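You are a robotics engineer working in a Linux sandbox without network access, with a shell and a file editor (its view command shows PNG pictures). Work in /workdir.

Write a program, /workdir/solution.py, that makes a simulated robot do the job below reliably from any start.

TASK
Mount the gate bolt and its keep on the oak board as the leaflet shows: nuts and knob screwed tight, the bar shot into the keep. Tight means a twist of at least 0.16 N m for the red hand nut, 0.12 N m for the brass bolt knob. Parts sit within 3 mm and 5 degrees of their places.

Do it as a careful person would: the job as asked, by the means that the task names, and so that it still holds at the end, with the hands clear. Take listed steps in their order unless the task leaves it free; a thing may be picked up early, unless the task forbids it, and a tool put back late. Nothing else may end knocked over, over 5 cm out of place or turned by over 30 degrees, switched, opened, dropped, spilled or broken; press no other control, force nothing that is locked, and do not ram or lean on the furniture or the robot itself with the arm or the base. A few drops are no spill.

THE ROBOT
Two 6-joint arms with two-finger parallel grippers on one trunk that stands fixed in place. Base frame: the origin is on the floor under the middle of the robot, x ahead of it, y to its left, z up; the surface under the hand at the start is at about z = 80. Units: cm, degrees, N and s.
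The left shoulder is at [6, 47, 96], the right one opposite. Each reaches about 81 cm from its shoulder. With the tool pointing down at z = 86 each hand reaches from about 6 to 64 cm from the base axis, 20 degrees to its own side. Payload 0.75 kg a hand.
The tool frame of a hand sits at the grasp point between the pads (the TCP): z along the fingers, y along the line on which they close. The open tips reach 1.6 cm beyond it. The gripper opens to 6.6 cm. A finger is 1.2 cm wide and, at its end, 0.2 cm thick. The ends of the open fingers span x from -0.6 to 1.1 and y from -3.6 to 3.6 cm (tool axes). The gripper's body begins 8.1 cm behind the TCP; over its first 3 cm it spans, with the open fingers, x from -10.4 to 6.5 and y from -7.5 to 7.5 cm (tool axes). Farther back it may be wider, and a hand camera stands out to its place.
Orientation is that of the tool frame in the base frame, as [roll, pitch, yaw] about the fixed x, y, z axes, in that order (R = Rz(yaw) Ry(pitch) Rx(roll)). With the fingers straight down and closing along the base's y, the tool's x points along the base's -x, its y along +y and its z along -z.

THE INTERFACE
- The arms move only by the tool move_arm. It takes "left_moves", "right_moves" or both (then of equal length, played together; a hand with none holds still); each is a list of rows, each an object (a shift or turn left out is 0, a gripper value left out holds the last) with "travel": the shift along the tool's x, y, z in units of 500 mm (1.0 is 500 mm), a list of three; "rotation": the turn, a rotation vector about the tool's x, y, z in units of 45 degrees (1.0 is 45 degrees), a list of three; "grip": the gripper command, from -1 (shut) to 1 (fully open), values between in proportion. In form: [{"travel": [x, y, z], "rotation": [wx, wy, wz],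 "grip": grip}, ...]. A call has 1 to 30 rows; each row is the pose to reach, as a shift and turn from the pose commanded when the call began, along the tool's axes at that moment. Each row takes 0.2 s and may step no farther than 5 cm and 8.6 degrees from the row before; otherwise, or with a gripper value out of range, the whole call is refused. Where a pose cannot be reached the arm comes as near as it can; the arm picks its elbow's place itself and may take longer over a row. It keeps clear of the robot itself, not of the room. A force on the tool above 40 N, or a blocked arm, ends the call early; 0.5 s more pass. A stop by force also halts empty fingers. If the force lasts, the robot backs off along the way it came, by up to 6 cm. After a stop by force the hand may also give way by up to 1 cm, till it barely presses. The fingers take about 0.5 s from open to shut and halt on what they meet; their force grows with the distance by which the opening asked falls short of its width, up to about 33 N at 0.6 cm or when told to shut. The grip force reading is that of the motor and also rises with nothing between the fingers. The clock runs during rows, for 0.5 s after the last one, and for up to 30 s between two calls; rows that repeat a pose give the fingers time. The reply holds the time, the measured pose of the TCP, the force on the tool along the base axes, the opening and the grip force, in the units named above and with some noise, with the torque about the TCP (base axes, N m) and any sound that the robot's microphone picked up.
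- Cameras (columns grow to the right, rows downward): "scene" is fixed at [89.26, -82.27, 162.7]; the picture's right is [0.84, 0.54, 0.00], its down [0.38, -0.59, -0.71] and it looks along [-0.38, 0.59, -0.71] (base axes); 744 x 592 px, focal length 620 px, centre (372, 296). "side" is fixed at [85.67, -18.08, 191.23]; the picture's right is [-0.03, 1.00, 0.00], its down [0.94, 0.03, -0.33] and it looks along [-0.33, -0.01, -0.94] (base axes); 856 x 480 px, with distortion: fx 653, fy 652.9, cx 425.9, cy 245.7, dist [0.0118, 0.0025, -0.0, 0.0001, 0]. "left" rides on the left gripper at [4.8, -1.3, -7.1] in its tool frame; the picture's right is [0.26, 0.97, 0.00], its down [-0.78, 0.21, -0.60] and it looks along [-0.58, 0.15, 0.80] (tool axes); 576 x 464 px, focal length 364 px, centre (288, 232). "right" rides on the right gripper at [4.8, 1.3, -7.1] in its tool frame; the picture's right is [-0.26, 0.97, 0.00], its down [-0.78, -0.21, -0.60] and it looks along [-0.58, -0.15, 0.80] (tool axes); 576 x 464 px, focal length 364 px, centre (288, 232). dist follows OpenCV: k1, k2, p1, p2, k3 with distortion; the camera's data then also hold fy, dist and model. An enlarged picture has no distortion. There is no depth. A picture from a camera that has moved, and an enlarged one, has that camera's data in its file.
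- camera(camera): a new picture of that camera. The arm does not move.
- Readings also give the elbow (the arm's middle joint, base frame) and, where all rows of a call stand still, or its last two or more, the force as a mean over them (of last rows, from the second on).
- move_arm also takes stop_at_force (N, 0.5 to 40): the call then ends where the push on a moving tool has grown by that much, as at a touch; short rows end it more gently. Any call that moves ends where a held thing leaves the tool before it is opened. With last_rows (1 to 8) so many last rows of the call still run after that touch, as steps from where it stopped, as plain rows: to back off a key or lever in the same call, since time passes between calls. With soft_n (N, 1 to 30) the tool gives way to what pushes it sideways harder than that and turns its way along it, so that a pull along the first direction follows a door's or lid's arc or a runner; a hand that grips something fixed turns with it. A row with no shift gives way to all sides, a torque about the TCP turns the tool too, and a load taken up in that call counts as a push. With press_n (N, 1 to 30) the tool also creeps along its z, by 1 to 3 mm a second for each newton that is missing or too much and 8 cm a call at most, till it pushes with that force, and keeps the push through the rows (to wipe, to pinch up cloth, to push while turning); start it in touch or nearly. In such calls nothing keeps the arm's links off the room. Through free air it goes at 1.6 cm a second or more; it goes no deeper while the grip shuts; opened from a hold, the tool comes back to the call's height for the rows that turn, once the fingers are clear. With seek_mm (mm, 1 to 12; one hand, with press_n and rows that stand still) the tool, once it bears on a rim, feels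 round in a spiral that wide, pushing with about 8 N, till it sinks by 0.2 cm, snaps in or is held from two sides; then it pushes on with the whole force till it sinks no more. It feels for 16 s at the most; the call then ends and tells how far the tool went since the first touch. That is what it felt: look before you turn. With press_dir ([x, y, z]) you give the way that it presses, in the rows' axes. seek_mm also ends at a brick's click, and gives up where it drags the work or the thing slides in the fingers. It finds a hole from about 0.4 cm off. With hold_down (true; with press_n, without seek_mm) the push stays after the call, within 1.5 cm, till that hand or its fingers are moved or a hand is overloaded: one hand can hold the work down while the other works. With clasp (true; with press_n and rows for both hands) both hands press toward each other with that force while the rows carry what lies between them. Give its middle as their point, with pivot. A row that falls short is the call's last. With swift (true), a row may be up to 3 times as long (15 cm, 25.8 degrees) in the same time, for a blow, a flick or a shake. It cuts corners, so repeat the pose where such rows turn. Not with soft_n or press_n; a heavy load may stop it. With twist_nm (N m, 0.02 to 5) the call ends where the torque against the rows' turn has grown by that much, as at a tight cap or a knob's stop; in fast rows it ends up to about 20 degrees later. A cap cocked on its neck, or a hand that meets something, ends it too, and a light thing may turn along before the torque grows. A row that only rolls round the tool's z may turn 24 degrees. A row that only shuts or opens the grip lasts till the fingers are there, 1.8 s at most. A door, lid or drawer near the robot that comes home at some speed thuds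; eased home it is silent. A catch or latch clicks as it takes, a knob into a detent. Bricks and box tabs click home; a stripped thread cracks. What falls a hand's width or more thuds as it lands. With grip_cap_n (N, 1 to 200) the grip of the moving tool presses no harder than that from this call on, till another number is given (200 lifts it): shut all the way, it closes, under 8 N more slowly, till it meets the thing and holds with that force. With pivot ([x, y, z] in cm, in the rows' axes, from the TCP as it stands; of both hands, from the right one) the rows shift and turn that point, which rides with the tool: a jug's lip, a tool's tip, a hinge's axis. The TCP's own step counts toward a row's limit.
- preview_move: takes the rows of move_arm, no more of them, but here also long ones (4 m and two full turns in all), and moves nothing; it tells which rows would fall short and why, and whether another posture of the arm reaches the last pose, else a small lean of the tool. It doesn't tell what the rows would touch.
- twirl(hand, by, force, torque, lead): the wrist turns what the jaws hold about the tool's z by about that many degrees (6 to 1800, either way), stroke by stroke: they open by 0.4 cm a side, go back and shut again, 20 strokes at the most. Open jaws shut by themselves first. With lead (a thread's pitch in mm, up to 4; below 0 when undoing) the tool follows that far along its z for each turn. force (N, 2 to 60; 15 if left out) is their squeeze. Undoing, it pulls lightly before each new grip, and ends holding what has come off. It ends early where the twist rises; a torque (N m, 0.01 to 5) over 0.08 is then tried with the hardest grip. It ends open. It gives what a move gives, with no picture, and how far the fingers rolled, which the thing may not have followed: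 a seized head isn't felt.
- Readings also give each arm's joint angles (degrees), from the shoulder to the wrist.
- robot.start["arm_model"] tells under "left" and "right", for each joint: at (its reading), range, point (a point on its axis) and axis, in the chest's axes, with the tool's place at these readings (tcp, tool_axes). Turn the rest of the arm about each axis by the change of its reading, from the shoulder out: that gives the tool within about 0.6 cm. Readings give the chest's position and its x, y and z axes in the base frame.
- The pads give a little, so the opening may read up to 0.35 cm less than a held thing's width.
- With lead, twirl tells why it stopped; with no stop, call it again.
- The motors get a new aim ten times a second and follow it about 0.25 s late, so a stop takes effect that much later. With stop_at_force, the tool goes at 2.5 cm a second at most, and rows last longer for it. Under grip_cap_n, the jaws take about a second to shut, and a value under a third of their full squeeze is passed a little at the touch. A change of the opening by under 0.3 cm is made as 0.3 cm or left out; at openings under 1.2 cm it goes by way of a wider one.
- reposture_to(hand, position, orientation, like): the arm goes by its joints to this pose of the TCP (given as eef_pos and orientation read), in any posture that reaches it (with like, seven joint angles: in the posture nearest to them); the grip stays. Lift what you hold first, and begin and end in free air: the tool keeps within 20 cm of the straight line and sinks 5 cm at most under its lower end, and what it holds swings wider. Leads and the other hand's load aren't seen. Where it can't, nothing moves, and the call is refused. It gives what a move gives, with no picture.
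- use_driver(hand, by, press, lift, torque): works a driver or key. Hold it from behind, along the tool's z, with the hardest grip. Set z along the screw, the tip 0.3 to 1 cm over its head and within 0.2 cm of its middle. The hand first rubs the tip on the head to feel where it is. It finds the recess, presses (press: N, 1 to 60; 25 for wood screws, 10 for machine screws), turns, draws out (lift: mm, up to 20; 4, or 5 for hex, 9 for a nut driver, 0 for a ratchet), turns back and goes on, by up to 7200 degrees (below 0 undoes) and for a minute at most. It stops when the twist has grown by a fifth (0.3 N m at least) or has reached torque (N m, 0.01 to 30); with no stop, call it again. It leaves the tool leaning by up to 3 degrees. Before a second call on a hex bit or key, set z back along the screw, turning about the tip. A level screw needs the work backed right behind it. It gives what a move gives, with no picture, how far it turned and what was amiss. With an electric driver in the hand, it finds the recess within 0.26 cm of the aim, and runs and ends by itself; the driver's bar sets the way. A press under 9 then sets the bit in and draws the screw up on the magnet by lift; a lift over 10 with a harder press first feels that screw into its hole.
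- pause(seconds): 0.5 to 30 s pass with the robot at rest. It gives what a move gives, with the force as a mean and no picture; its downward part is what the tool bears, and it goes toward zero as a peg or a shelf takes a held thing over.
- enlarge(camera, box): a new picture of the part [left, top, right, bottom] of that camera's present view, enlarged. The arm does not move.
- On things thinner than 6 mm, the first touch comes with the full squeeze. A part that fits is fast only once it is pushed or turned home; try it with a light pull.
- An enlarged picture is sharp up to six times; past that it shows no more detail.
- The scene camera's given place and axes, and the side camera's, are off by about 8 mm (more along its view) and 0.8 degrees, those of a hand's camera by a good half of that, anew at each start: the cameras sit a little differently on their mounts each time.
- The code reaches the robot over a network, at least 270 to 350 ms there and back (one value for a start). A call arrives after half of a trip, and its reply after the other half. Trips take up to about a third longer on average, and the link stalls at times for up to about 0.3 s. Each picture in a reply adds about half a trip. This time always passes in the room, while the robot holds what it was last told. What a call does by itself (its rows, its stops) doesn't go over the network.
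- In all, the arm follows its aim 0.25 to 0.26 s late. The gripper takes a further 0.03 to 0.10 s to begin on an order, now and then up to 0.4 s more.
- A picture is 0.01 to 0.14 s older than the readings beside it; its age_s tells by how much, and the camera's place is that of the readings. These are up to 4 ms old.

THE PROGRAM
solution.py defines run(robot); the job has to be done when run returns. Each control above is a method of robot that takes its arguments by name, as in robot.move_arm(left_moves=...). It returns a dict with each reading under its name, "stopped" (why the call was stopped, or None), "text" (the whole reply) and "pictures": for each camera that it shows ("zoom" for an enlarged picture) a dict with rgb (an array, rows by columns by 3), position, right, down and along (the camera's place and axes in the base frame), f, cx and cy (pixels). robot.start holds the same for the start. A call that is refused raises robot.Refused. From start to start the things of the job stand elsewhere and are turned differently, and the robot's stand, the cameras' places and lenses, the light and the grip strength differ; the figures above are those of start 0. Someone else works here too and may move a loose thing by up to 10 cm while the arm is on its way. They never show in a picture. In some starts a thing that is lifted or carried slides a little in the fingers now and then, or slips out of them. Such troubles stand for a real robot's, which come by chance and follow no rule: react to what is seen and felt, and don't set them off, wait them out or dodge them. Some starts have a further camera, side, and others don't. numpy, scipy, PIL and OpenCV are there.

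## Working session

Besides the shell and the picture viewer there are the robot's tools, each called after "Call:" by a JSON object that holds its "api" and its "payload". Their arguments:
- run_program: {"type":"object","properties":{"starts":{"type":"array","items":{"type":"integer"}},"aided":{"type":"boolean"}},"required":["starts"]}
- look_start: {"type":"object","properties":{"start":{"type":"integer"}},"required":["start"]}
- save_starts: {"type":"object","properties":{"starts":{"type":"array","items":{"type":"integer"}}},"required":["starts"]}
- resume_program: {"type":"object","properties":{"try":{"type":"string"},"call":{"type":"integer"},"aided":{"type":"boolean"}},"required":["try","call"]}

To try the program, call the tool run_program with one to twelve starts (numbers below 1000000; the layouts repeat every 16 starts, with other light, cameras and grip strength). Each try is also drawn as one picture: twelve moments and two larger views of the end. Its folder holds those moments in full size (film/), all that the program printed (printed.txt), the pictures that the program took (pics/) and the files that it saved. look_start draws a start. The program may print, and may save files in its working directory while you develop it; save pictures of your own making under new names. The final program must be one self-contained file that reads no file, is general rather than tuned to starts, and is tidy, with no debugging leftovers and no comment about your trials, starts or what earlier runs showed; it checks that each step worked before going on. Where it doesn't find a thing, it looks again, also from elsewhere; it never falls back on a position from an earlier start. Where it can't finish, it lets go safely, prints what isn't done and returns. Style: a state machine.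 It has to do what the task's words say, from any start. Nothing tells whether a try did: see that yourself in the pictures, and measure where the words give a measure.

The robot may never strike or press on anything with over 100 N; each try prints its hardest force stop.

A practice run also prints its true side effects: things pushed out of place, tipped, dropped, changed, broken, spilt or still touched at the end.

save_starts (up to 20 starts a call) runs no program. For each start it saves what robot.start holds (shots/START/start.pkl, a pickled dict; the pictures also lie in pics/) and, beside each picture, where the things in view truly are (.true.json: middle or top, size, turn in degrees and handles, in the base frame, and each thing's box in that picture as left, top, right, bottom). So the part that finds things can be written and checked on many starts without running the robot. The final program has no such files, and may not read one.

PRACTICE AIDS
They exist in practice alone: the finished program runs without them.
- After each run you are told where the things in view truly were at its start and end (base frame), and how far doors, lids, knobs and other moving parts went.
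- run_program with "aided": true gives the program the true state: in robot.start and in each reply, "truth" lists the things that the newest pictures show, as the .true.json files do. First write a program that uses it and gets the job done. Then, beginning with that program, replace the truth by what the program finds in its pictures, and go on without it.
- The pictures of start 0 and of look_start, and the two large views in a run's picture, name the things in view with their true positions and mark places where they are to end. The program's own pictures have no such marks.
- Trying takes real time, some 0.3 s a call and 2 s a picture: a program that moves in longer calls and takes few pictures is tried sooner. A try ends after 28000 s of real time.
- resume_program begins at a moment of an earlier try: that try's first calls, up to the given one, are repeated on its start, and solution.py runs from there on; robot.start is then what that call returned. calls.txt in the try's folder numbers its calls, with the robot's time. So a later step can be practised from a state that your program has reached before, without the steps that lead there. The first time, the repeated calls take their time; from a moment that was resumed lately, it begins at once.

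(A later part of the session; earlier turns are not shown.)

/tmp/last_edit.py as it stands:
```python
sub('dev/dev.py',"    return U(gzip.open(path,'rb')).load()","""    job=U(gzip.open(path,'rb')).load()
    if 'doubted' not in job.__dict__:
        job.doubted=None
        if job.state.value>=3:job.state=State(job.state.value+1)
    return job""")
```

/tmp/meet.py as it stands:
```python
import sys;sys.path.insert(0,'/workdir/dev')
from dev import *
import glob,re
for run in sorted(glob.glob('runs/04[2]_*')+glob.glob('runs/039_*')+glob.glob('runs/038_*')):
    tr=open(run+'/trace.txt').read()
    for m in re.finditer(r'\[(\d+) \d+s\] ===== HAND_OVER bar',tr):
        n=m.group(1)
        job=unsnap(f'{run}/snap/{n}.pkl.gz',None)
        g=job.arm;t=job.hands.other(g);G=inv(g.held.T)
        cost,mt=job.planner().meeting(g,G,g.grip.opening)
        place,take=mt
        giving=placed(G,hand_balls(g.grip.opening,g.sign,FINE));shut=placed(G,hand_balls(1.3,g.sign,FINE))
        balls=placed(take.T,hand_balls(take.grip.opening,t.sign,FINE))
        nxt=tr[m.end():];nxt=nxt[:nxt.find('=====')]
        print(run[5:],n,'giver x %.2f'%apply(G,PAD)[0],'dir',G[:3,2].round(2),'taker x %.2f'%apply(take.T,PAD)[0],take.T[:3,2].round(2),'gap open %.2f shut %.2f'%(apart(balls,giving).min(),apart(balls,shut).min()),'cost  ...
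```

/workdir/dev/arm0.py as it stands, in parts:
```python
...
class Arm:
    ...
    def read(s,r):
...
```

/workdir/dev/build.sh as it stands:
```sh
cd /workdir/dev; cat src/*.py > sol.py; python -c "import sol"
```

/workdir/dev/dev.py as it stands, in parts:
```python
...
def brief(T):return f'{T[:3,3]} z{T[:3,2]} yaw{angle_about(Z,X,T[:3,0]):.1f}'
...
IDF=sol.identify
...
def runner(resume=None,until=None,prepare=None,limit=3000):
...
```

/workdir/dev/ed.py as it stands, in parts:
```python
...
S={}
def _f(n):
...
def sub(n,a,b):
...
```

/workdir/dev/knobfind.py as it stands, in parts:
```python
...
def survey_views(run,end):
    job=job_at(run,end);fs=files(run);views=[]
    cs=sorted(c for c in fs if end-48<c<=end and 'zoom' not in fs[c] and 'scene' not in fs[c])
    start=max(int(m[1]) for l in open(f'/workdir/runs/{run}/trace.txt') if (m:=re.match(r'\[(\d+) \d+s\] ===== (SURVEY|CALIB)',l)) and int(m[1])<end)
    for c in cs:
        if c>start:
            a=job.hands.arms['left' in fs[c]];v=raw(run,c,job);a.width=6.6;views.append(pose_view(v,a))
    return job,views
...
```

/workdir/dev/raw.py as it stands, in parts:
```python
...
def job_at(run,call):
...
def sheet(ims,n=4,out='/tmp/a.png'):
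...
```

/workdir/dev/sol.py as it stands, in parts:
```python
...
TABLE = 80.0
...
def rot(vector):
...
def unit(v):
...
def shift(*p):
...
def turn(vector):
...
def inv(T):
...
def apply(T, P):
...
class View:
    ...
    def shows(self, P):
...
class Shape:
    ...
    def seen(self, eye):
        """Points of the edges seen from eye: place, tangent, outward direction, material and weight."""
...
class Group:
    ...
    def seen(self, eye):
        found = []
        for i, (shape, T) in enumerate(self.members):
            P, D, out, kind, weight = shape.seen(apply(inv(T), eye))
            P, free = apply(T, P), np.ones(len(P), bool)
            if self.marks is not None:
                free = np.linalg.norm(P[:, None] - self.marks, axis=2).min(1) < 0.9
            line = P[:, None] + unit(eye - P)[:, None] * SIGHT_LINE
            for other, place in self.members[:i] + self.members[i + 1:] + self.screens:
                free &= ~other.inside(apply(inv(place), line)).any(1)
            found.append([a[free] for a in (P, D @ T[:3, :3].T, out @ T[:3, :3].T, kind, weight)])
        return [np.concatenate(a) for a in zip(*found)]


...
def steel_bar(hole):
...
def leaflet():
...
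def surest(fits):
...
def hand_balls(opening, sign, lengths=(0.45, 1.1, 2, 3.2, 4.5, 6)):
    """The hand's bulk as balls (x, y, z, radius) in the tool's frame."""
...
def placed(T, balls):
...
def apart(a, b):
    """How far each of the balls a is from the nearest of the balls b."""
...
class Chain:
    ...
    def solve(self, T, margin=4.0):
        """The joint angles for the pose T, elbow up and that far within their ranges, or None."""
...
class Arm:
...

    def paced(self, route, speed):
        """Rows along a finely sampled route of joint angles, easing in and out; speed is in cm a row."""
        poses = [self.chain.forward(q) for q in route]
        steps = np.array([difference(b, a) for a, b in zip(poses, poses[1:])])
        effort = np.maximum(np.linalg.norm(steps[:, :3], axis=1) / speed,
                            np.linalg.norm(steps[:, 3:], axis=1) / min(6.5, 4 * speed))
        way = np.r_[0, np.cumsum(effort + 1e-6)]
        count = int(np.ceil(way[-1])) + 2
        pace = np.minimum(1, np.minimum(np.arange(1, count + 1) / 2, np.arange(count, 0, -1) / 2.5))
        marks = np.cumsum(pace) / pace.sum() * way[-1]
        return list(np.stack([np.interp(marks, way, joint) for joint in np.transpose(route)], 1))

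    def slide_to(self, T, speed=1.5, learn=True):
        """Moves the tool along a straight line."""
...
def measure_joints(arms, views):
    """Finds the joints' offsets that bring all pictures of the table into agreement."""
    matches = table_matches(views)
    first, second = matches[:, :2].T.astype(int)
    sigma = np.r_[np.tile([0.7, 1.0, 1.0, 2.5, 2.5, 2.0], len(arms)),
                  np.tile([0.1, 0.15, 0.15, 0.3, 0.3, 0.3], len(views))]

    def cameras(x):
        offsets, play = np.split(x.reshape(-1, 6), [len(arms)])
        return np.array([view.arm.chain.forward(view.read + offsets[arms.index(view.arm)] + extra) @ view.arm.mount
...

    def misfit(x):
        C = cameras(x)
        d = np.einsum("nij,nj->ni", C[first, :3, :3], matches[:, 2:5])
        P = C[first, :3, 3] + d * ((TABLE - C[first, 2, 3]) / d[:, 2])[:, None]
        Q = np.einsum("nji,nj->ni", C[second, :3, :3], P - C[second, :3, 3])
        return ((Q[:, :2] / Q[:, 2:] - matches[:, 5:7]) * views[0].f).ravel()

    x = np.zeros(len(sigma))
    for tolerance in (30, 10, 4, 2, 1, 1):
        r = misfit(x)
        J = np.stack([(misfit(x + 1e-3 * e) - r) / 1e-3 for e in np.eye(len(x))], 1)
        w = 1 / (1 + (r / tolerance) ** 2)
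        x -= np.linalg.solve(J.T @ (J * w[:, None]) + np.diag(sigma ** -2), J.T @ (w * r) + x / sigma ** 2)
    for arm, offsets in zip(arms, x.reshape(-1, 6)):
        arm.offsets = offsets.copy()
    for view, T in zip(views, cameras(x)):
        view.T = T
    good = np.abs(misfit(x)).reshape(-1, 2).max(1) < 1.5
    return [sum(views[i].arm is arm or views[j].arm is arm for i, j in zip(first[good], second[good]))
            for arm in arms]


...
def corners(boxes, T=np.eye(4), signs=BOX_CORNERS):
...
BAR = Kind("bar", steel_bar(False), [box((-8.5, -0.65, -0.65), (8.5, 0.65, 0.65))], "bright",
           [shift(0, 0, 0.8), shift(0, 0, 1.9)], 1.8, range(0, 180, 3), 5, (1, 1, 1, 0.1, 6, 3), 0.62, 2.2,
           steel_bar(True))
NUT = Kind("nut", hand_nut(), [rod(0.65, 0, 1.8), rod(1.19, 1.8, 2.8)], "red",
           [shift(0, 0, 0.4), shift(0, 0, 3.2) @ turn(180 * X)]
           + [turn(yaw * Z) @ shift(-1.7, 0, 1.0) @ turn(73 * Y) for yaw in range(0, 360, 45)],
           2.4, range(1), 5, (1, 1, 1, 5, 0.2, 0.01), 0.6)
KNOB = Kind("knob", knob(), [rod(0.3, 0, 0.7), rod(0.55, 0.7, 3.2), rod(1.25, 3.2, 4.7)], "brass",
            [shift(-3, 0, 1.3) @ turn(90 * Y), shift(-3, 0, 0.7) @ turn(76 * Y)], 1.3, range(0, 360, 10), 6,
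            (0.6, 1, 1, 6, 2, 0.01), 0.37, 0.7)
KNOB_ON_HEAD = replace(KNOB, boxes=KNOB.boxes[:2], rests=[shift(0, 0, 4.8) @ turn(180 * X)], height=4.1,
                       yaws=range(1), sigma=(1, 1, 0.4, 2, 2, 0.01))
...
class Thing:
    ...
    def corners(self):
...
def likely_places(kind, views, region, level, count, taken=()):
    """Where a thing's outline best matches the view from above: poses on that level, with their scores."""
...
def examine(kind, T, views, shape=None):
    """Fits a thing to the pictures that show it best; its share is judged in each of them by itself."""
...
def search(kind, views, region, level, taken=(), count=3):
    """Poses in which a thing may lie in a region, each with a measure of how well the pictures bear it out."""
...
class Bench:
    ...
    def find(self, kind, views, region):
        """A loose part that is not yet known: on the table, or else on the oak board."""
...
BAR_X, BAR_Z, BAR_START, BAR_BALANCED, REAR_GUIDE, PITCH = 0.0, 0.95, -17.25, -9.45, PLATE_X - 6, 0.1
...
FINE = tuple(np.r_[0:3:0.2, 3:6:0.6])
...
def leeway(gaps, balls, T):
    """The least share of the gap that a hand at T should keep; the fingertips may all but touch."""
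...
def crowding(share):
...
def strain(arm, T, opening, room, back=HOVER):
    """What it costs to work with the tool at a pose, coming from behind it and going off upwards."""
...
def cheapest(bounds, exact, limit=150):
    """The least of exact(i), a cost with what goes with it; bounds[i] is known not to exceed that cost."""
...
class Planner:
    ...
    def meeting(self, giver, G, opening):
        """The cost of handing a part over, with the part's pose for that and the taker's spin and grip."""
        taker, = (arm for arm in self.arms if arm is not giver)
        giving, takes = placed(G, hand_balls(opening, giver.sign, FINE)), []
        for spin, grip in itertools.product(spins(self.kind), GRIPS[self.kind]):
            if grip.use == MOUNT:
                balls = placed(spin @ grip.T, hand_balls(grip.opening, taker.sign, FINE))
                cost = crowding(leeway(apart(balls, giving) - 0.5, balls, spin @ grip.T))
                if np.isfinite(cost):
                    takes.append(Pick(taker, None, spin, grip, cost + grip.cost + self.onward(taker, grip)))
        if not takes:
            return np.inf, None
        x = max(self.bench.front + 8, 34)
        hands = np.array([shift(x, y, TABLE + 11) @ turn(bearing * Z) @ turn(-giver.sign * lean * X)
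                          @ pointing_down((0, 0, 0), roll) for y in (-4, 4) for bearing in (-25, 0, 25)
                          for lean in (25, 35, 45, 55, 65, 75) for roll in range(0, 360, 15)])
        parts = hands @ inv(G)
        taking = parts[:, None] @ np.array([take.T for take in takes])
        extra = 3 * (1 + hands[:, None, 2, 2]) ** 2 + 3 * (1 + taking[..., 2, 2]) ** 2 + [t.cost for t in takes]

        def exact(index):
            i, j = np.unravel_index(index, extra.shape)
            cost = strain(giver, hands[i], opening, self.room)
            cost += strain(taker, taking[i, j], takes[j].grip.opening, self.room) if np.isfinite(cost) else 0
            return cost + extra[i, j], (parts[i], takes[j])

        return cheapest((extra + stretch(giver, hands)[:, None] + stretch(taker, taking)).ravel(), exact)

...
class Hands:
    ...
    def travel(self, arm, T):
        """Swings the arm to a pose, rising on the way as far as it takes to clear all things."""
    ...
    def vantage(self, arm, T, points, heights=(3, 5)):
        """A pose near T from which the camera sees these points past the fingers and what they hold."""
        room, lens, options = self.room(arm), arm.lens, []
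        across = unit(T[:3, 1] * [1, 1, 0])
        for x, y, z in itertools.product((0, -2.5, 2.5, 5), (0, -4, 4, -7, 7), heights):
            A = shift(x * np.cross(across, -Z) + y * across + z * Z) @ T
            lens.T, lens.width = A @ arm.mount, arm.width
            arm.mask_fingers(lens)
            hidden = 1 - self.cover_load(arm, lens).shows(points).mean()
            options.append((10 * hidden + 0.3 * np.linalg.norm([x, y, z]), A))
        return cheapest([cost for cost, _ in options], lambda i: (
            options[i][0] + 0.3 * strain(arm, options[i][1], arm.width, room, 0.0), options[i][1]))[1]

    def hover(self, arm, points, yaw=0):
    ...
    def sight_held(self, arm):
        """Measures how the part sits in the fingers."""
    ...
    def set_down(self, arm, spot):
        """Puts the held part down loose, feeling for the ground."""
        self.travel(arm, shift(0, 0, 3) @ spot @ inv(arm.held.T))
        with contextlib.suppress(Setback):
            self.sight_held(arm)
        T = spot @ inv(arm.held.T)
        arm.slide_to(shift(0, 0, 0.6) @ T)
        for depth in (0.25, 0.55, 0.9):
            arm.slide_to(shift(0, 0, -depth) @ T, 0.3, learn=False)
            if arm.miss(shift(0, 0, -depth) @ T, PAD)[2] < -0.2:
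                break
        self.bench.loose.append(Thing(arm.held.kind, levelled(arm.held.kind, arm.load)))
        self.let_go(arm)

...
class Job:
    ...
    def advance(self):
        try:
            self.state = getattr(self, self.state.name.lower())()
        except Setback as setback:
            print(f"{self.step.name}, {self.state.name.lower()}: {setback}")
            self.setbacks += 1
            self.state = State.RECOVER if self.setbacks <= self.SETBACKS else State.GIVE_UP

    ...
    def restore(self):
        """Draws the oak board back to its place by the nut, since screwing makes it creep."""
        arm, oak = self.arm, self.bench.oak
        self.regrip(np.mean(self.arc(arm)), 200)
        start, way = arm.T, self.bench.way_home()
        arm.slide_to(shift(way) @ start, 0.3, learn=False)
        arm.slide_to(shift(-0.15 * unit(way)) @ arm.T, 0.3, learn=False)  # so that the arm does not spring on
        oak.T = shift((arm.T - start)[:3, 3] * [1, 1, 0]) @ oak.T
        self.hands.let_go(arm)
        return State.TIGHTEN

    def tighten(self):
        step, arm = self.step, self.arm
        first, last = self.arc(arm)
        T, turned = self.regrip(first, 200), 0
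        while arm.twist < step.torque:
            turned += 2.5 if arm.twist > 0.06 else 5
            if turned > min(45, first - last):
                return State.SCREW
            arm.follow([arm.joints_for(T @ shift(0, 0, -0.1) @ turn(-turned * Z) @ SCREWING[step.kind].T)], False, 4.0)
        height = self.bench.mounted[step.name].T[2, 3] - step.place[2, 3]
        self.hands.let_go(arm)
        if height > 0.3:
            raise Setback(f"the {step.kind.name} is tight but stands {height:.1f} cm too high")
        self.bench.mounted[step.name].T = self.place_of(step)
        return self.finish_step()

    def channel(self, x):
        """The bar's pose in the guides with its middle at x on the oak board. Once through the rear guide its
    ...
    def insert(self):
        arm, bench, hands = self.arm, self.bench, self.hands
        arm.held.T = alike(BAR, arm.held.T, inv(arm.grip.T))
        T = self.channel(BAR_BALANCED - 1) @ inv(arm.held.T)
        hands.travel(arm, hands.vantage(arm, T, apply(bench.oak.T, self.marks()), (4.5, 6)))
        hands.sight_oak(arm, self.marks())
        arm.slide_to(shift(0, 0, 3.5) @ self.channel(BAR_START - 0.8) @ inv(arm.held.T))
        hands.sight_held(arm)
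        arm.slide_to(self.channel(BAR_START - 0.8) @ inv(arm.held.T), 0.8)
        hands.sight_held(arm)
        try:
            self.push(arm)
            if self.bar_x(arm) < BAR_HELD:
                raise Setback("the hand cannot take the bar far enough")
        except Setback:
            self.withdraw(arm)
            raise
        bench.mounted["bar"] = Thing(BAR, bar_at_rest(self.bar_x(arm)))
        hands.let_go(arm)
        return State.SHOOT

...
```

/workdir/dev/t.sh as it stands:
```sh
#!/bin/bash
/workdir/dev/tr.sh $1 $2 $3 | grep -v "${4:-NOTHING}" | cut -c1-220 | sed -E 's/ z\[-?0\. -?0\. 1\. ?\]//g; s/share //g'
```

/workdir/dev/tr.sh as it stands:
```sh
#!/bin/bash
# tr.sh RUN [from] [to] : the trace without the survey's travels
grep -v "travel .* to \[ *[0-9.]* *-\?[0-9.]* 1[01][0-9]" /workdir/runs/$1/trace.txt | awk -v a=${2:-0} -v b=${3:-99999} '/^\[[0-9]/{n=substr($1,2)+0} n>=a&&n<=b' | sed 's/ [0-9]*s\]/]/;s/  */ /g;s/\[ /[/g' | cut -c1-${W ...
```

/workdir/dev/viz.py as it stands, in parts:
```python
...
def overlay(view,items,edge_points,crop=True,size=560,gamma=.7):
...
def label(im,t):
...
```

```bash
cd /workdir; cp -r dev/src dev/src_042; python dev/ed.py <<'E'
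sub(40,'''    """Finds the joints' offsets that bring all pictures of the table into agreement."""''','''    """Finds the joints' offsets that bring all pictures of the table into agreement, starting from the known."""''')
sub(40,'''    x = np.zeros(len(sigma))
    for tolerance in (30, 10, 4, 2, 1, 1):''','''    x = known = np.r_[np.ravel([arm.offsets for arm in arms]), np.zeros(6 * len(views))]
    for tolerance in (30, 10, 4, 2, 1, 1):''')
sub(40,'''        x -= np.linalg.solve(J.T @ (J * w[:, None]) + np.diag(sigma ** -2), J.T @ (w * r) + x / sigma ** 2)
    for arm, offsets''','''        H = J.T @ (J * w[:, None]) + np.diag(sigma ** -2)
        x = x - np.linalg.solve(H, J.T @ (w * r) + (x - known) / sigma ** 2)
    for arm, offsets''')
sub(50,'''           [shift(0, 0, 0.8), shift(0, 0, 1.9)], 1.8, range(0, 180, 3), 5, (1, 1, 1, 0.1, 6, 3), 0.62, 2.2,
           steel_bar(True))''','''           [shift(0, 0, 0.8), shift(0, 0, 1.9)] + [shift(0, 0, 2.8) @ turn(tilt * Y) for tilt in (-12, 12)],
           1.8, range(0, 180, 3), 5, (1, 1, 1, 0.1, 6, 3), 0.62, 2.2, steel_bar(True))''')
sub(30,'''    def paced(self, route, speed):''','''    def within_reach(self, T, limit=2.0):
        """The pose T, drawn towards the shoulder by what the arm lacks in reach, if that is within the limit."""
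        inward = unit((self.chain.shoulder - T[:3, 3]) * [1, 1, 0])
        poses = (shift(way * inward) @ T for way in np.linspace(0, limit, 9))
        return next((A for A in poses if self.chain.solve(A, 2.0) is not None), T)

    def paced(self, route, speed):''')
sub(70,'''        self.travel(arm, shift(0, 0, 3) @ spot @ inv(arm.held.T))
        with contextlib.suppress(Setback):
            self.sight_held(arm)
        T = spot @ inv(arm.held.T)
''','''        self.travel(arm, arm.within_reach(shift(0, 0, 3) @ spot @ inv(arm.held.T)))
        with contextlib.suppress(Setback):
            self.sight_held(arm)
        T = arm.within_reach(spot @ inv(arm.held.T))
''')
sub(70,'''        return cheapest([cost for cost, _ in options], lambda i: (
            options[i][0] + 0.3 * strain(arm, options[i][1], arm.width, room, 0.0), options[i][1]))[1]
''','''        cost, A = cheapest([cost for cost, _ in options], lambda i: (
            options[i][0] + 0.3 * strain(arm, options[i][1], arm.width, room, 0.0), options[i][1]))
        return A if np.isfinite(cost) else arm.within_reach(shift(0, 0, heights[0]) @ T, 4.0)
''')
sub(80,'''        arm.slide_to(shift(way) @ start, 0.3, learn=False)
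''','''        arm.slide_to(arm.within_reach(shift(way) @ start, 4.0), 0.3, learn=False)
''')
sub(80,'''        arm.slide_to(shift(0, 0, 3.5) @ self.channel(BAR_START - 0.8) @ inv(arm.held.T))
''','''        arm.slide_to(arm.within_reach(shift(0, 0, 3.5) @ self.channel(BAR_START - 0.8) @ inv(arm.held.T)))
''')
sub(60,'''        giving, takes = placed(G, hand_balls(opening, giver.sign, FINE)), []
''','''        giving = placed(G, np.vstack([hand_balls(width, giver.sign, FINE) for width in (opening, opening - 1.8)]))
        takes, margin = [], 1.0 if self.kind is BAR else 0.5
''')
sub(60,'''crowding(leeway(apart(balls, giving) - 0.5, balls''','''crowding(leeway(apart(balls, giving) - margin, balls''')
sub(80,'''        if height > 0.3:
''','''        if height > 0.75 * step.thread and self.setbacks < 3:
''')
sub(80,'''        except Setback as setback:
            print(f"{self.step.name}, {self''','''        except (Setback, self.hands.robot.Refused, np.linalg.LinAlgError) as setback:
            print(f"{self.step.name}, {self''')
E
python dev/lint.py; python /tmp/meet.py
```

```text
edited
038_start55 617 giver x 2.16 dir [-0.24 -0.97  0.  ] taker x -1.20 [ 0.34  0.   -0.94] gap open 2.08 shut 2.11 cost 3.2 ok
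038_start59 681 giver x 2.25 dir [-0.26  0.97 -0.  ] taker x -1.20 [ 0.17  0.   -0.98] gap open 2.08 shut 2.25 cost 4.7 FAIL
038_start59 752 giver x -2.33 dir [ 0.23 -0.97  0.  ] taker x 1.20 [-0.17  0.   -0.98] gap open 2.07 shut 2.24 cost 4.7 ok
038_start62 626 giver x 3.23 dir [-0.27 -0.96 -0.  ] taker x -1.20 [ 0.17  0.   -0.98] gap open 2.41 shut 2.67 cost 2.4 FAIL
039_start68 613 giver x 2.25 dir [-0.  1. -0.] taker x -1.20 [ 0.34  0.   -0.94] gap open 1.84 shut 1.92 cost 6.4 ok
039_start73 610 giver x -2.34 dir [ 0.24 -0.97  0.  ] taker x 1.20 [ 0.  0. -1.] gap open 1.35 shut 1.70 cost 7.9 FAIL
042_start75 871 giver x 2.33 dir [-0.44  0.9  -0.  ] taker x -1.20 [ 0.  0. -1.] gap open 1.93 shut 2.24 cost 3.8 ok
042_start82 762 giver x 2.42 dir [-0.44  0.9  -0.  ] taker x 1.20 [ 0.47 -0.   -0.88] gap open 1.29 shut 0.99 cost 11.0 okTraceback (most recent call last):
  File "/tmp/meet.py", line 11, in <module>
    place,take=mt
    ^^^^^^^^^^
TypeError: cannot unpack non-iterable NoneType object
```

```bash
cd /workdir; python dev/ed.py <<'E'
sub(60,'''        giving = placed(G, np.vstack([hand_balls(width, giver.sign, FINE) for width in (opening, opening - 1.8)]))
        takes, margin = [], 1.0 if self.kind is BAR else 0.5
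''','''        giving, takes = placed(G, hand_balls(opening, giver.sign, FINE)), []
''')
sub(60,'''crowding(leeway(apart(balls, giving) - margin, balls, spin @ grip.T))
''','''crowding(leeway(apart(balls, giving) - 0.5, balls, spin @ grip.T))
                if self.kind is BAR and apply(G, PAD)[0] * apply(spin @ grip.T, PAD)[0] > 0:
                    cost += 25  # on the same half of the bar the fingers would be in each other's way
''')
E
sed -i 's/    place,take=mt/    if not mt:print(run,n,"none");continue\n        place,take=mt/' /tmp/meet.py; python /tmp/meet.py
cat > /tmp/barfind.py <<'E'
import sys;sys.path.insert(0,'/workdir/dev')
from knobfind import *
for run,end in(('042_start88',833),('042_start88',877),('042_start88',921),('042_start76',477)):
    job,views=survey_views(run,end);B=job.bench
    prev=job_at(run,end-30)
    for a,b in zip(job.hands.arms,prev.hands.arms):a.offsets=b.offsets.copy()
    print(run,end,measure_joints(job.hands.arms,views),[a.offsets for a in job.hands.arms])
    B.loose=[];t=time.time();th=B.find(BAR,views,((B.front-3,-50),(70,54)));print('  ',th and brief(th.T),time.time()-t)
E
python /tmp/barfind.py
```

```text
edited
038_start55 617 giver x 2.16 dir [-0.24 -0.97  0.  ] taker x -1.20 [ 0.17  0.   -0.98] gap open 1.38 shut 1.63 cost 1.7 ok
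038_start59 681 giver x 2.25 dir [-0.26  0.97 -0.  ] taker x -1.20 [ 0.  0. -1.] gap open 1.31 shut 1.70 cost 2.5 FAIL
038_start59 752 giver x -2.33 dir [ 0.23 -0.97  0.  ] taker x 1.20 [ 0.  0. -1.] gap open 1.25 shut 1.60 cost 3.1 ok
038_start62 626 giver x 3.23 dir [-0.27 -0.96 -0.  ] taker x -1.20 [ 0.  0. -1.] gap open 1.56 shut 1.97 cost 1.5 FAIL
039_start68 613 giver x 2.25 dir [-0.  1. -0.] taker x -1.20 [ 0.17  0.   -0.98] gap open 1.14 shut 1.40 cost 3.7 ok
039_start73 610 giver x -2.34 dir [ 0.24 -0.97  0.  ] taker x 1.20 [ 0.  0. -1.] gap open 1.35 shut 1.70 cost 3.3 FAIL
042_start75 871 giver x 2.33 dir [-0.44  0.9  -0.  ] taker x -1.20 [-0.17  0.   -0.98] gap open 1.20 shut 1.69 cost 3.7 ok
042_start82 762 giver x 2.42 dir [-0.44  0.9  -0.  ] taker x 1.20 [ 0.34 -0.   -0.94] gap open 1.08 shut 0.92 cost 33.5 ok
042_start84 625 giver x 1.15 dir [-0.01  1.   -0.  ] taker x -1.20 [ 0.34  0.   -0.94] gap open 0.73 shut 0.82 cost 11.8 FAIL
042_start84 706 giver x -2.24 dir [-0.01 -1.    0.  ] taker x 1.20 [-0.17  0.   -0.98] gap open 1.07 shut 1.31 cost 4.6 FAIL
042_start84 787 giver x -2.29 dir [ 0.25 -0.97  0.  ] taker x 1.20 [ 0.  0. -1.] gap open 1.35 shut 1.69 cost 2.0 ok
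042_start88 752 giver x -2.62 dir [-0.22 -0.98 -0.  ] taker x -1.20 [ 0.  0. -1.] gap open 0.77 shut 0.64 cost 35.3 ok
042_start89 1005 giver x -2.27 dir [ 0.26 -0.97  0.  ] taker x 1.20 [ 0.  0. -1.] gap open 1.35 shut 1.69 cost 4.0 ok
042_start88 833 [443, 640] [array([-0.37, -0.24,  0.18, -0.47,  0.13, -0.74]), array([-1.1 , -0.5 ,  0.42,  2.75, -0.87,  3.5 ])]
   None 4.582052707672119
042_start88 877 [213, 302] [array([-0.44, -0.08,  0.35, -0.33,  0.36, -0.15]), array([-1.13, -0.15,  0.06,  2.81, -0.38,  3.69])]
   None 3.58388614654541
042_start88 921 [346, 538] [array([-0.3 , -0.57,  0.69, -0.66, -0.13, -0.8 ]), array([-0.93, -0.09, -0.25,  2.51, -0.43,  3.52])]
   [48.86 -8.14 83.13] z[-0.01  0.17  0.98] yaw89.8 2.651031017303467
042_start76 477 [34, 391] [array([ 0.69,  0.34,  0.92, -3.36,  0.11, -1.3 ]), array([-1.49, -0.13,  0.05,  4.42, -0.11, -0.2 ])]
   None 3.8503549098968506
```

```bash
cd /workdir; cat > /tmp/barfind2.py <<'E'
import sys;sys.path.insert(0,'/workdir/dev')
from knobfind import *
ims=[]
for run,end,xy,yaw in(('042_start88',833,(48.8,-8.1),89.5),('042_start88',877,(48.8,-8.1),89.5),('042_start76',477,(54,2.9),92)):
    job,views=survey_views(run,end);B=job.bench
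    prev=job_at(run,end-30)
    for a,b in zip(job.hands.arms,prev.hands.arms):a.offsets=b.offsets.copy()
    measure_joints(job.hands.arms,views)
    region=((B.front-3,-50),(70,54))
    for place,score in likely_places(BAR,views,region,TABLE,4,B.oak.boxes+B.leaflet.boxes):
        T,share=dev.IDF(BAR,[place@r for r in BAR.rests],views);print('  ',brief(place),round(score,2),round(share,2),brief(T))
    place=shift(*xy,TABLE)@turn(yaw*Z)
    for r in BAR.rests:
        T,share=examine(BAR,place@r,views);print('  hint',round(share,2),brief(T))
    T,share=dev.IDF(BAR,[place@r for r in BAR.rests],views)
    P=corners(BAR.boxes,T)
    for v in sorted(views,key=lambda v:-v.shows(P).mean()**2/np.linalg.norm(P.mean(0)-v.T[:3,3])**2)[:4]:
        ims.append(label(overlay(v,[(BAR.shape,T)],edge_points,size=330),f'{run} {end}'))
sheet(ims,4)
E
python /tmp/barfind2.py
```

```text
   [ 63.  -14.2  80. ] z[0. 0. 1.] yaw93.0 1.15 0.56 [ 63.96 -14.37  81.4 ] z[ 0.   -0.03  1.  ] yaw93.1
   [ 63.6 -41.4  80. ] z[0. 0. 1.] yaw93.0 1.11 0.56 [ 64.79 -41.37  80.36] z[-0.   -0.01  1.  ] yaw91.9
   [ 62.8 -11.8  80. ] z[0. 0. 1.] yaw96.0 1.1 0.51 [ 64.77 -11.22  80.67] z[ 0.   -0.03  1.  ] yaw94.6
   [ 63.2 -38.4  80. ] z[0. 0. 1.] yaw96.0 1.1 0.48 [ 63.19 -38.07  82.08] z[-0.    0.13  0.99] yaw83.9
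  hint 0.36 [48.23 -8.09 82.23] z[0.   0.05 1.  ] yaw85.7
  hint 0.34 [48.39 -7.76 82.72] z[0.01 0.17 0.99] yaw84.1
  hint 0.27 [47.72 -7.59 83.89] z[ 0.   -0.04  1.  ] yaw87.0
  hint 0.73 [48.75 -7.99 83.29] z[-0.    0.19  0.98] yaw89.4
   [ 62.  -12.4  80. ] z[0. 0. 1.] yaw96.0 1.2 0.52 [ 60.18 -13.2   84.39] z[ 0.02 -0.19  0.98] yaw101.6
   [ 62.2 -14.6  80. ] z[0. 0. 1.] yaw93.0 1.17 0.51 [ 63.27 -14.47  81.24] z[-0.    0.01  1.  ] yaw89.8
   [ 62.6 -41.8  80. ] z[0. 0. 1.] yaw93.0 1.16 0.51 [ 63.73 -43.06  80.82] z[ 0.   -0.04  1.  ] yaw92.2
   [ 62.6 -17.   80. ] z[0. 0. 1.] yaw96.0 1.08 0.44 [ 63.63 -17.37  80.18] z[ 0. -0.  1.] yaw91.8
  hint 0.53 [47.06 -8.   83.04] z[-0.    0.12  0.99] yaw91.2
  hint 0.76 [48.36 -8.36 83.13] z[0.   0.18 0.98] yaw88.7
  hint 0.58 [48.39 -8.48 83.11] z[-0.02 -0.09  1.  ] yaw100.3
  hint 0.76 [48.37 -8.37 83.12] z[0.   0.19 0.98] yaw88.7
   [57.3  0.2 80. ] z[0. 0. 1.] yaw87.0 0.95 0.45 [59.15  0.1  79.64] z[-0.   -0.03  1.  ] yaw89.2
   [57.5  2.2 80. ] z[0. 0. 1.] yaw87.0 0.9 0.47 [58.95  1.68 79.9 ] z[-0. -0.  1.] yaw87.5
   [57.1 -2.  80. ] z[0. 0. 1.] yaw84.0 0.87 0.39 [59.14 -2.46 80.3 ] z[0.01 0.05 1.  ] yaw89.9
   [53.1 10.6 80. ] z[0. 0. 1.] yaw93.0 0.85 0.39 [53.93 11.36 80.02] z[-0.    0.14  0.99] yaw86.9
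  hint 0.62 [53.68  2.8  80.88] z[ 0.   -0.02  1.  ] yaw92.8
  hint 0.38 [53.89  2.78 82.03] z[-0.    0.03  1.  ] yaw92.6
  hint 0.34 [54.66  3.1  82.43] z[ 0.   -0.03  1.  ] yaw91.0
  hint 0.29 [52.47  2.75 85.17] z[-0.01  0.19  0.98] yaw93.4
```

View /tmp/a.png

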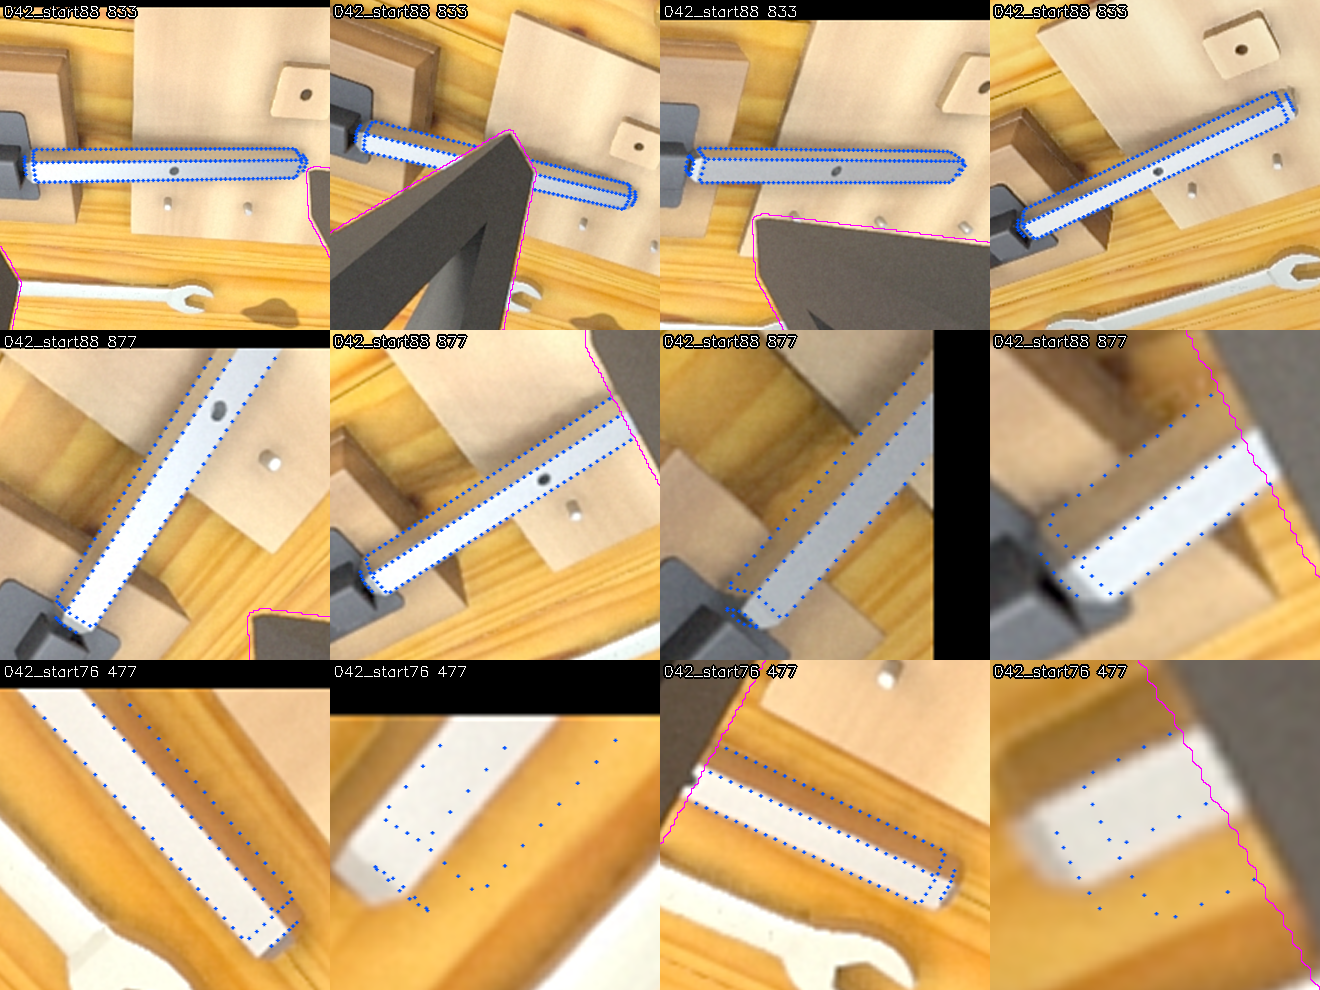

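```bash
cd /workdir; python dev/ed.py <<'E'
sub(50,'''        score[np.linalg.norm(grid - grid[at], axis=2) < 2.0] = -1
''','''        offsets = (grid - grid[at]) @ rot(kind.yaws[best[at]] * Z)
        score[np.linalg.norm(offsets / [7 if kind is BAR else 2, 2, 1], axis=2) < 1] = -1
''')
sub(50,'''        self.loose, missed = [], []
        for kind in wanted:
            thing = self.find(kind, views, region)
''','''        earlier, self.loose, missed = self.loose, [], []
        for kind in wanted:
            thing = self.find(kind, views, region, [thing.T for thing in earlier if thing.kind is kind is not NUT])
''')
sub(50,'''    def find(self, kind, views, region):
        """A loose part that is not yet known: on the table, or else on the oak board."""''','''    def find(self, kind, views, region, last_seen):
        """A loose part that is not yet known: on the table, on the oak board, or where it was last seen."""''')
sub(50,'''            for T, merit in search(looks, views, *where, 2 if kind is NUT else 4):
''','''            for T, merit in search(looks, views, *where, {NUT: 2, BAR: 7}.get(kind, 4)):
''')
sub(50,'''        T, _ = surest(found)
        return None if T is None else''','''        if not found:
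            found = [(T, share) for T, share in (examine(kind, T, views) for T in last_seen) if share > 0.9 * kind.sure]
        T, _ = surest(found)
        return None if T is None else''')
E
python dev/lint.py; sed -i 's/,((B.front-3,-50),(70,54)))/,((B.front-3,-50),(70,54)),[t.T for t in prev.bench.loose if t.kind is BAR])/' /tmp/barfind.py; python /tmp/barfind.py;  python /tmp/barfind2.py | grep -v hint
```

```text
edited
042_start88 833 [443, 640] [array([-0.37, -0.24,  0.18, -0.47,  0.13, -0.74]), array([-1.1 , -0.5 ,  0.42,  2.75, -0.87,  3.5 ])]
   [48.75 -7.99 83.29] z[-0.01  0.19  0.98] yaw89.4 3.965348720550537
042_start88 877 [213, 302] [array([-0.44, -0.08,  0.35, -0.33,  0.36, -0.15]), array([-1.13, -0.15,  0.06,  2.81, -0.38,  3.69])]
   [ 48.24 -10.62  83.71] z[-0.    0.14  0.99] yaw89.8 2.7680141925811768
042_start88 921 [346, 538] [array([-0.3 , -0.57,  0.69, -0.66, -0.13, -0.8 ]), array([-0.93, -0.09, -0.25,  2.51, -0.43,  3.52])]
   [48.86 -8.14 83.13] z[-0.01  0.17  0.98] yaw89.8 3.9709315299987793
042_start76 477 [34, 391] [array([ 0.69,  0.34,  0.92, -3.36,  0.11, -1.3 ]), array([-1.49, -0.13,  0.05,  4.42, -0.11, -0.2 ])]
   [53.12  2.77 81.08] z[-0.   -0.05  1.  ] yaw90.1 3.5443010330200195
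   [ 63.  -14.2  80. ] z[0. 0. 1.] yaw93.0 1.15 0.56 [ 63.96 -14.37  81.4 ] z[ 0.   -0.03  1.  ] yaw93.1
   [ 63.6 -41.4  80. ] z[0. 0. 1.] yaw93.0 1.11 0.56 [ 64.79 -41.37  80.36] z[-0.   -0.01  1.  ] yaw91.9
   [50.2 -8.4 80. ] z[0. 0. 1.] yaw96.0 1.06 0.73 [48.75 -7.99 83.29] z[-0.01  0.19  0.98] yaw89.4
   [ 62.8 -34.6  80. ] z[0. 0. 1.] yaw99.0 0.86 0.38 [ 62.64 -34.04  82.24] z[-0.01  0.09  1.  ] yaw90.0
   [ 62.  -12.4  80. ] z[0. 0. 1.] yaw96.0 1.2 0.52 [ 60.18 -13.2   84.39] z[ 0.02 -0.19  0.98] yaw101.6
   [ 62.6 -41.8  80. ] z[0. 0. 1.] yaw93.0 1.16 0.51 [ 63.73 -43.06  80.82] z[ 0.   -0.04  1.  ] yaw92.2
   [ 49.6 -12.2  80. ] z[0. 0. 1.] yaw93.0 0.95 0.63 [ 48.24 -10.62  83.71] z[-0.    0.14  0.99] yaw89.8
   [ 63.  -19.4  80. ] z[0. 0. 1.] yaw99.0 0.9 0.25 [ 61.89 -19.57  82.13] z[-0.01  0.07  1.  ] yaw94.3
   [57.3  0.2 80. ] z[0. 0. 1.] yaw87.0 0.95 0.45 [59.15  0.1  79.64] z[-0.   -0.03  1.  ] yaw89.2
   [53.1 10.6 80. ] z[0. 0. 1.] yaw93.0 0.85 0.39 [53.93 11.36 80.02] z[-0.    0.14  0.99] yaw86.9
   [52.9  2.6 80. ] z[0. 0. 1.] yaw87.0 0.84 0.67 [53.12  2.77 81.08] z[-0.   -0.05  1.  ] yaw90.1
   [57.1  8.8 80. ] z[0. 0. 1.] yaw99.0 0.81 0.25 [58.76  8.59 81.15] z[ 0.04 -0.26  0.96] yaw97.0
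```

```bash
cd /workdir; python dev/ed.py <<'E'
sub(50,'[7 if kind is BAR else 2, 2, 1]','[4 if kind is BAR else 2, 2, 1]')
sub(50,'{NUT: 2, BAR: 7}','{NUT: 2, BAR: 9}')
E
python /tmp/barfind.py | grep -v start
cat > /tmp/barreg.py <<'E'
import sys;sys.path.insert(0,'/workdir/dev')
from knobfind import *
for run in sorted(glob.glob('/workdir/runs/042_*')+glob.glob('/workdir/runs/039_*')):
    run=run.split('/')[-1]
    end=int(re.search(r'\[(\d+) \d+s\] survey missed',open(f'/workdir/runs/{run}/trace.txt').read())[1])
    job,views=survey_views(run,end);B=job.bench
    old=[t for t in B.loose if t.kind is BAR];B.loose=[t for t in B.loose if t.kind not in(BAR,KNOB)]
    th=B.find(BAR,views,((B.front-3,-50),(70,54)),[])
    print(run,old and old[0].T[:3,3],th and th.T[:3,3])
E
python /tmp/barreg.py
```

```text
edited
   [48.75 -7.99 83.29] z[-0.01  0.19  0.98] yaw89.4 4.902710199356079
   [48.36 -8.37 83.14] z[-0.    0.18  0.98] yaw88.9 3.866711139678955
   [48.86 -8.14 83.13] z[-0.01  0.17  0.98] yaw89.8 4.41629433631897
   [53.12  2.77 81.08] z[-0.   -0.05  1.  ] yaw90.1 3.430300712585449
039_start65 [27.09 12.54 82.54] [27.19 12.13 82.41]
039_start66 [35.39 32.28 81.46] [35.36 32.15 81.47]
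039_start67 [31.98 12.38 82.22] [32.35 12.55 80.45]
039_start68 [30.81  9.24 80.47] [30.92  9.23 78.9 ]
039_start70 [36.38 21.97 82.23] [36.32 21.57 82.59]
039_start72 [39.17 13.89 81.44] [39.05 13.66 82.22]
039_start73 [21.59 30.76 81.53] [21.61 30.59 81.7 ]
039_start74 [27.16 22.72 82.27] [27.17 22.53 82.14]
039_start77 [35.79 22.71 81.5 ] [35.9  22.61 81.55]
039_start78 [49.3   1.99 81.43] [48.91  1.97 82.05]
042_start69 [28.86  8.89 81.33] [28.85  8.94 81.45]
042_start71 [25.44 36.23 81.61] [25.51 36.31 81.73]
042_start75 [27.86 24.35 80.66] [27.87 24.29 80.69]
042_start76 [54.66  2.94 80.63] [53.96  3.07 81.47]
042_start79 [29.82 30.91 81.72] [29.84 30.87 82.  ]
042_start81 [27.07 12.45 82.41] [27.16 12.18 82.34]
042_start82 [35.31 32.61 81.23] [35.2  32.42 81.36]
042_start84 [30.87  8.9  80.29] [30.95  8.81 79.35]
042_start88 [39.51 13.44 81.88] [39.63 13.54 81.37]
042_start89 [21.47 30.9  81.33] [21.55 30.75 81.57]
```

```bash
cd /workdir; cat > /tmp/barreg.py <<'E'
import sys;sys.path.insert(0,'/workdir/dev')
from knobfind import *
for run in ['039_start67','039_start68','039_start72','039_start78','042_start76','042_start84','042_start88','042_start69']:
    end=int(re.search(r'\[(\d+) \d+s\] survey missed',open(f'/workdir/runs/{run}/trace.txt').read())[1])
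    job,views=survey_views(run,end);B=job.bench
    for a in job.hands.arms:a.offsets=np.zeros(6)
    measure_joints(job.hands.arms,views)
    old=[t for t in B.loose if t.kind is BAR];B.loose=[t for t in B.loose if t.kind not in(BAR,KNOB)]
    th=B.find(BAR,views,((B.front-3,-50),(70,54)),[])
    print(run,old and old[0].T[:3,3],th and th.T[:3,3])
    for T,m in search(BAR,views,((B.front-3,-50),(70,54)),TABLE,B.oak.boxes+B.leaflet.boxes,9):print('     ',brief(T),round(m,2))
E
python /tmp/barreg.py
```

```text
039_start67 [31.98 12.38 82.22] [32.57 12.48 80.6 ]
      [32.57 12.48 80.6 ] z[ 0.02 -0.41  0.91] yaw95.4 2.17
039_start68 [30.81  9.24 80.47] [31.08  9.15 79.08]
      [31.08  9.15 79.08] z[ 0.   -0.18  0.98] yaw95.0 2.49
039_start72 [39.17 13.89 81.44] [39.34 13.75 82.27]
      [39.34 13.75 82.27] z[-0.05 -0.05  1.  ] yaw54.8 2.48
      [37.69 11.45 82.28] z[0.04 0.06 1.  ] yaw53.9 1.9
      [40.74 15.75 82.53] z[-0.01 -0.01  1.  ] yaw54.4 1.86
039_start78 [49.3   1.99 81.43] [49.48  2.06 81.66]
      [49.48  2.06 81.66] z[-0.   -0.02  1.  ] yaw91.4 2.35
042_start76 [54.66  2.94 80.63] [54.59  3.   80.47]
      [54.59  3.   80.47] z[-0.   -0.04  1.  ] yaw93.1 2.16
042_start84 [30.87  8.9  80.29] [31.12  8.96 79.46]
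      [31.12  8.96 79.46] z[ 0.   -0.19  0.98] yaw95.2 2.4
      [31.49  6.29 78.19] z[-0.   -0.08  1.  ] yaw94.1 1.86
042_start88 [39.51 13.44 81.88] [39.73 13.59 81.4 ]
      [39.73 13.59 81.4 ] z[-0.1  -0.13  0.99] yaw55.5 2.46
      [41.48 16.01 81.36] z[-0.04 -0.04  1.  ] yaw54.7 1.82
042_start69 [28.86  8.89 81.33] [29.3   9.03 81.47]
      [29.3   9.03 81.47] z[-0.04  0.1   0.99] yaw109.0 2.26
```

```bash
cd /workdir; python dev/ed.py <<'E'
sub(50,'''           [shift(0, 0, 0.8), shift(0, 0, 1.9)] + [shift(0, 0, 2.8) @ turn(tilt * Y) for tilt in (-12, 12)],
           1.8, range(0, 180, 3), 5, (1, 1, 1, 0.1, 6, 3), 0.62, 2.2, steel_bar(True))''','''           [shift(0, 0, 0.8), shift(0, 0, 1.9)], 1.8, range(0, 180, 3), 5, (1, 1, 1, 0.1, 6, 3), 0.62, 2.2,
           steel_bar(True))
BAR_LEANING = replace(BAR, rests=[shift(0, 0, 2.8) @ turn(tilt * Y) for tilt in (-12, 12)], height=3.4)''')
sub(50,'[4 if kind is BAR else 2, 2, 1]','[4 if kind.shape is BAR.shape else 2, 2, 1]')
sub(50,'''        found = []
        for looks, *where in searches + [(KNOB_ON_HEAD, region, TABLE, beside)] * (kind is KNOB):
''','''        searches += [(KNOB_ON_HEAD, region, TABLE, beside)] * (kind is KNOB)
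        searches += [(BAR_LEANING, (near.min(0) - 11, near.max(0) + 11), TABLE, beside)] * (kind is BAR)
        found = []
        for looks, *where in searches:
''')
sub(50,'{NUT: 2, BAR: 9}','{NUT: 2, BAR: 8}')
E
python dev/lint.py; python /tmp/barfind.py | grep -v start; python /tmp/barreg.py | grep start
```

```text
edited
   [48.75 -7.99 83.29] z[-0.01  0.19  0.98] yaw89.4 2.7354986667633057
   [48.36 -8.37 83.14] z[-0.    0.18  0.98] yaw88.9 2.3585221767425537
   [48.86 -8.14 83.13] z[-0.01  0.17  0.98] yaw89.8 3.000706672668457
   [53.12  2.77 81.08] z[-0.   -0.05  1.  ] yaw90.1 2.6744163036346436
039_start67 [31.98 12.38 82.22] [32.57 12.48 80.6 ]
039_start68 [30.81  9.24 80.47] [31.08  9.15 79.08]
039_start72 [39.17 13.89 81.44] [39.34 13.75 82.27]
039_start78 [49.3   1.99 81.43] [49.48  2.06 81.66]
042_start76 [54.66  2.94 80.63] [54.59  3.   80.47]
042_start84 [30.87  8.9  80.29] [31.12  8.96 79.46]
042_start88 [39.51 13.44 81.88] [39.73 13.59 81.4 ]
042_start69 [28.86  8.89 81.33] [29.3   9.03 81.47]
```

```bash
cd /workdir; sed -i 's/^    for a in job.hands.arms:a.offsets=np.zeros(6)/    print(len(views),end=" ");views=[v for v,n in zip(views,views[1:]+[None]) if n is None or np.linalg.norm(v.T[:3,3]-n.T[:3,3])>1];print(len(views),end=" ")\n&/' /tmp/barreg.py; python /tmp/barreg.py | grep start
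```

```text
22 16 039_start67 [31.98 12.38 82.22] [31.96 12.37 82.36]
22 16 039_start68 [30.81  9.24 80.47] [30.81  9.09 80.61]
22 16 039_start72 [39.17 13.89 81.44] [39.52 13.71 81.56]
22 16 039_start78 [49.3   1.99 81.43] [48.85  1.89 81.76]
22 16 042_start76 [54.66  2.94 80.63] [54.58  3.02 80.48]
22 16 042_start84 [30.87  8.9  80.29] [30.86  8.87 80.18]
22 16 042_start88 [39.51 13.44 81.88] [39.52 13.51 81.7 ]
22 16 042_start69 [28.86  8.89 81.33] [28.77  9.11 81.31]
```

```bash
cd /workdir; ls runs/042_start79/snap | sort -n | tail -3; sed -n '/^def runner/,$p' dev/dev.py; cat > solution.py <<'E'
import sys;sys.path.insert(0,'/workdir/dev')
from dev import *
run=runner(resume=('042_start79',1272),limit=4200)
E
```

```text
1221.pkl.gz
1225.pkl.gz
1267.pkl.gz
def runner(resume=None,until=None,prepare=None,limit=3000):
    def run(robot):
        G.f=open('trace.txt','w');G.fits=None;os.makedirs('snap',exist_ok=True);os.makedirs('ov',exist_ok=True);R=Rob(robot)
        if resume:G.n=resume[1];job=unsnap(f'/workdir/runs/{resume[0]}/snap/{resume[1]}.pkl.gz',R)
        else:job=Job(R)
        G.job=job;job.bench.__dict__.setdefault('refuted',[]);job.__dict__.setdefault('doubted',None)
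        for a in job.hands.arms:
            if resume:a.astray=True
        if resume and not hasattr(job.hands,'scene'):job.hands.robot=R;job.hands.scene=View(R.camera(camera='scene')['pictures']['scene'])
        if prepare:prepare(job,R)
        P=print
        def pr(*a):
            log('PRINT',*a)
            if not str(a[0]).endswith(': done'):P(f'[{G.n}]',*a)
        sol.print=pr
        try:
            while job.state is not State.DONE and G.clock<limit:
                if until and until(job):break
                log('=====',job.state.name,job.step.name,f'cpu {time.process_time():.0f}')
                if G.n and job.state not in(State.SCREW,):snap(job)
                job.advance()
        except Exception:log(traceback.format_exc());P(traceback.format_exc()[-700:])
        import resource
        P(f'end {G.clock:.0f}s todo {len(job.todo)} cpu {time.process_time():.0f} rss {resource.getrusage(0).ru_maxrss//1024}')
    return run
```

```bash
cd /workdir; sed -i 's/1272/1267/' solution.py; dev/t.sh 042_start79 1205 1275 | cut -c1-200; cat solution.py
```

```text
[1207] measure_joints [437, 496] [array([-0.35, -0.09, -0.44, 0.33, 0.24, -2.93]), array([-0.77, -0.7 , 0.52, 0.7 , -0.21, 1.46])]
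[1207] survey missed [] oak [39.63 -15.7 83.69] z[-0. 0.01 1. ] yaw-84.2 
[1207] ===== PLAN knob cpu 241
[1207] ===== SCREW knob cpu 241
[1210] travel right to [39.19 -15.53 92.98] lean 0 miss [0.01 0.02 0.86] q [44. 24. 84. -1. 73. -167.]
[1212] sight_oak 0.63 d[-0.01 -0.15 0.07] [0.72 0.43 0.24] [39.45 -15.71 83.73] yaw-83.8
[1212] refit knob 0.75 d[-0.01 0.01 -0.04] [0.26 0.11 -0. ] [-0.31 -0.09 1.2 ] z[0.01 0.04 1. ] yaw-0.0
[1217] settle 0.032 miss [-0. 0.03 0.54 -0.11 -0.53 0.1 ]
[1220] close_in miss [0.07 0.13 -0. 0.23 -0.12 -0.09] w2.38
[1221] STOP stopped in row 14 (right hand): the held thing left the tool; the commanded pose is now the measured one
[1221] wind FAIL 330 twist -0.039 q5 -67
[1221] PRINT knob, screw: the right arm stopped in row 14 (right hand): the held thing left the tool; the commanded pose is now the measured one
[1221] ===== RECOVER knob cpu 243
[1225] ===== SURVEY knob cpu 243
[1267] measure_joints [349, 394] [array([-0.21, -0.05, -0.14, 0.57, 0.11, -2.51]), array([-0.31, -0.37, 0.52, 0.49, -0.29, 1.75])]
[1267] survey missed [] oak [39.31 -15.59 83.56] yaw-84.2 
[1267] ===== PLAN knob cpu 262
[1267] ===== SCREW knob cpu 262
[1270] travel right to [38.94 -15.49 92.81] lean 0 miss [0.16 0.04 0.85] q [44. 23. 85. 0. 73. -167.]
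[1272] sight_oak 0.56 d[0.07 -0.09 0.01] [0.82 -0.16 -0.01] [39.22 -15.67 83.56] yaw-84.2
[1272] refit knob 0.19 d[-0.03 0.09 0.23] [0.02 -0.05 0. ] [-0.31 -0.09 1.2 ] z[0.01 0.04 1. ] yaw-0.0
[1272] PRINT knob, screw: the knob is not seen on its thread
import sys;sys.path.insert(0,'/workdir/dev')
from dev import *
run=runner(resume=('042_start79',1267),limit=4200)
```

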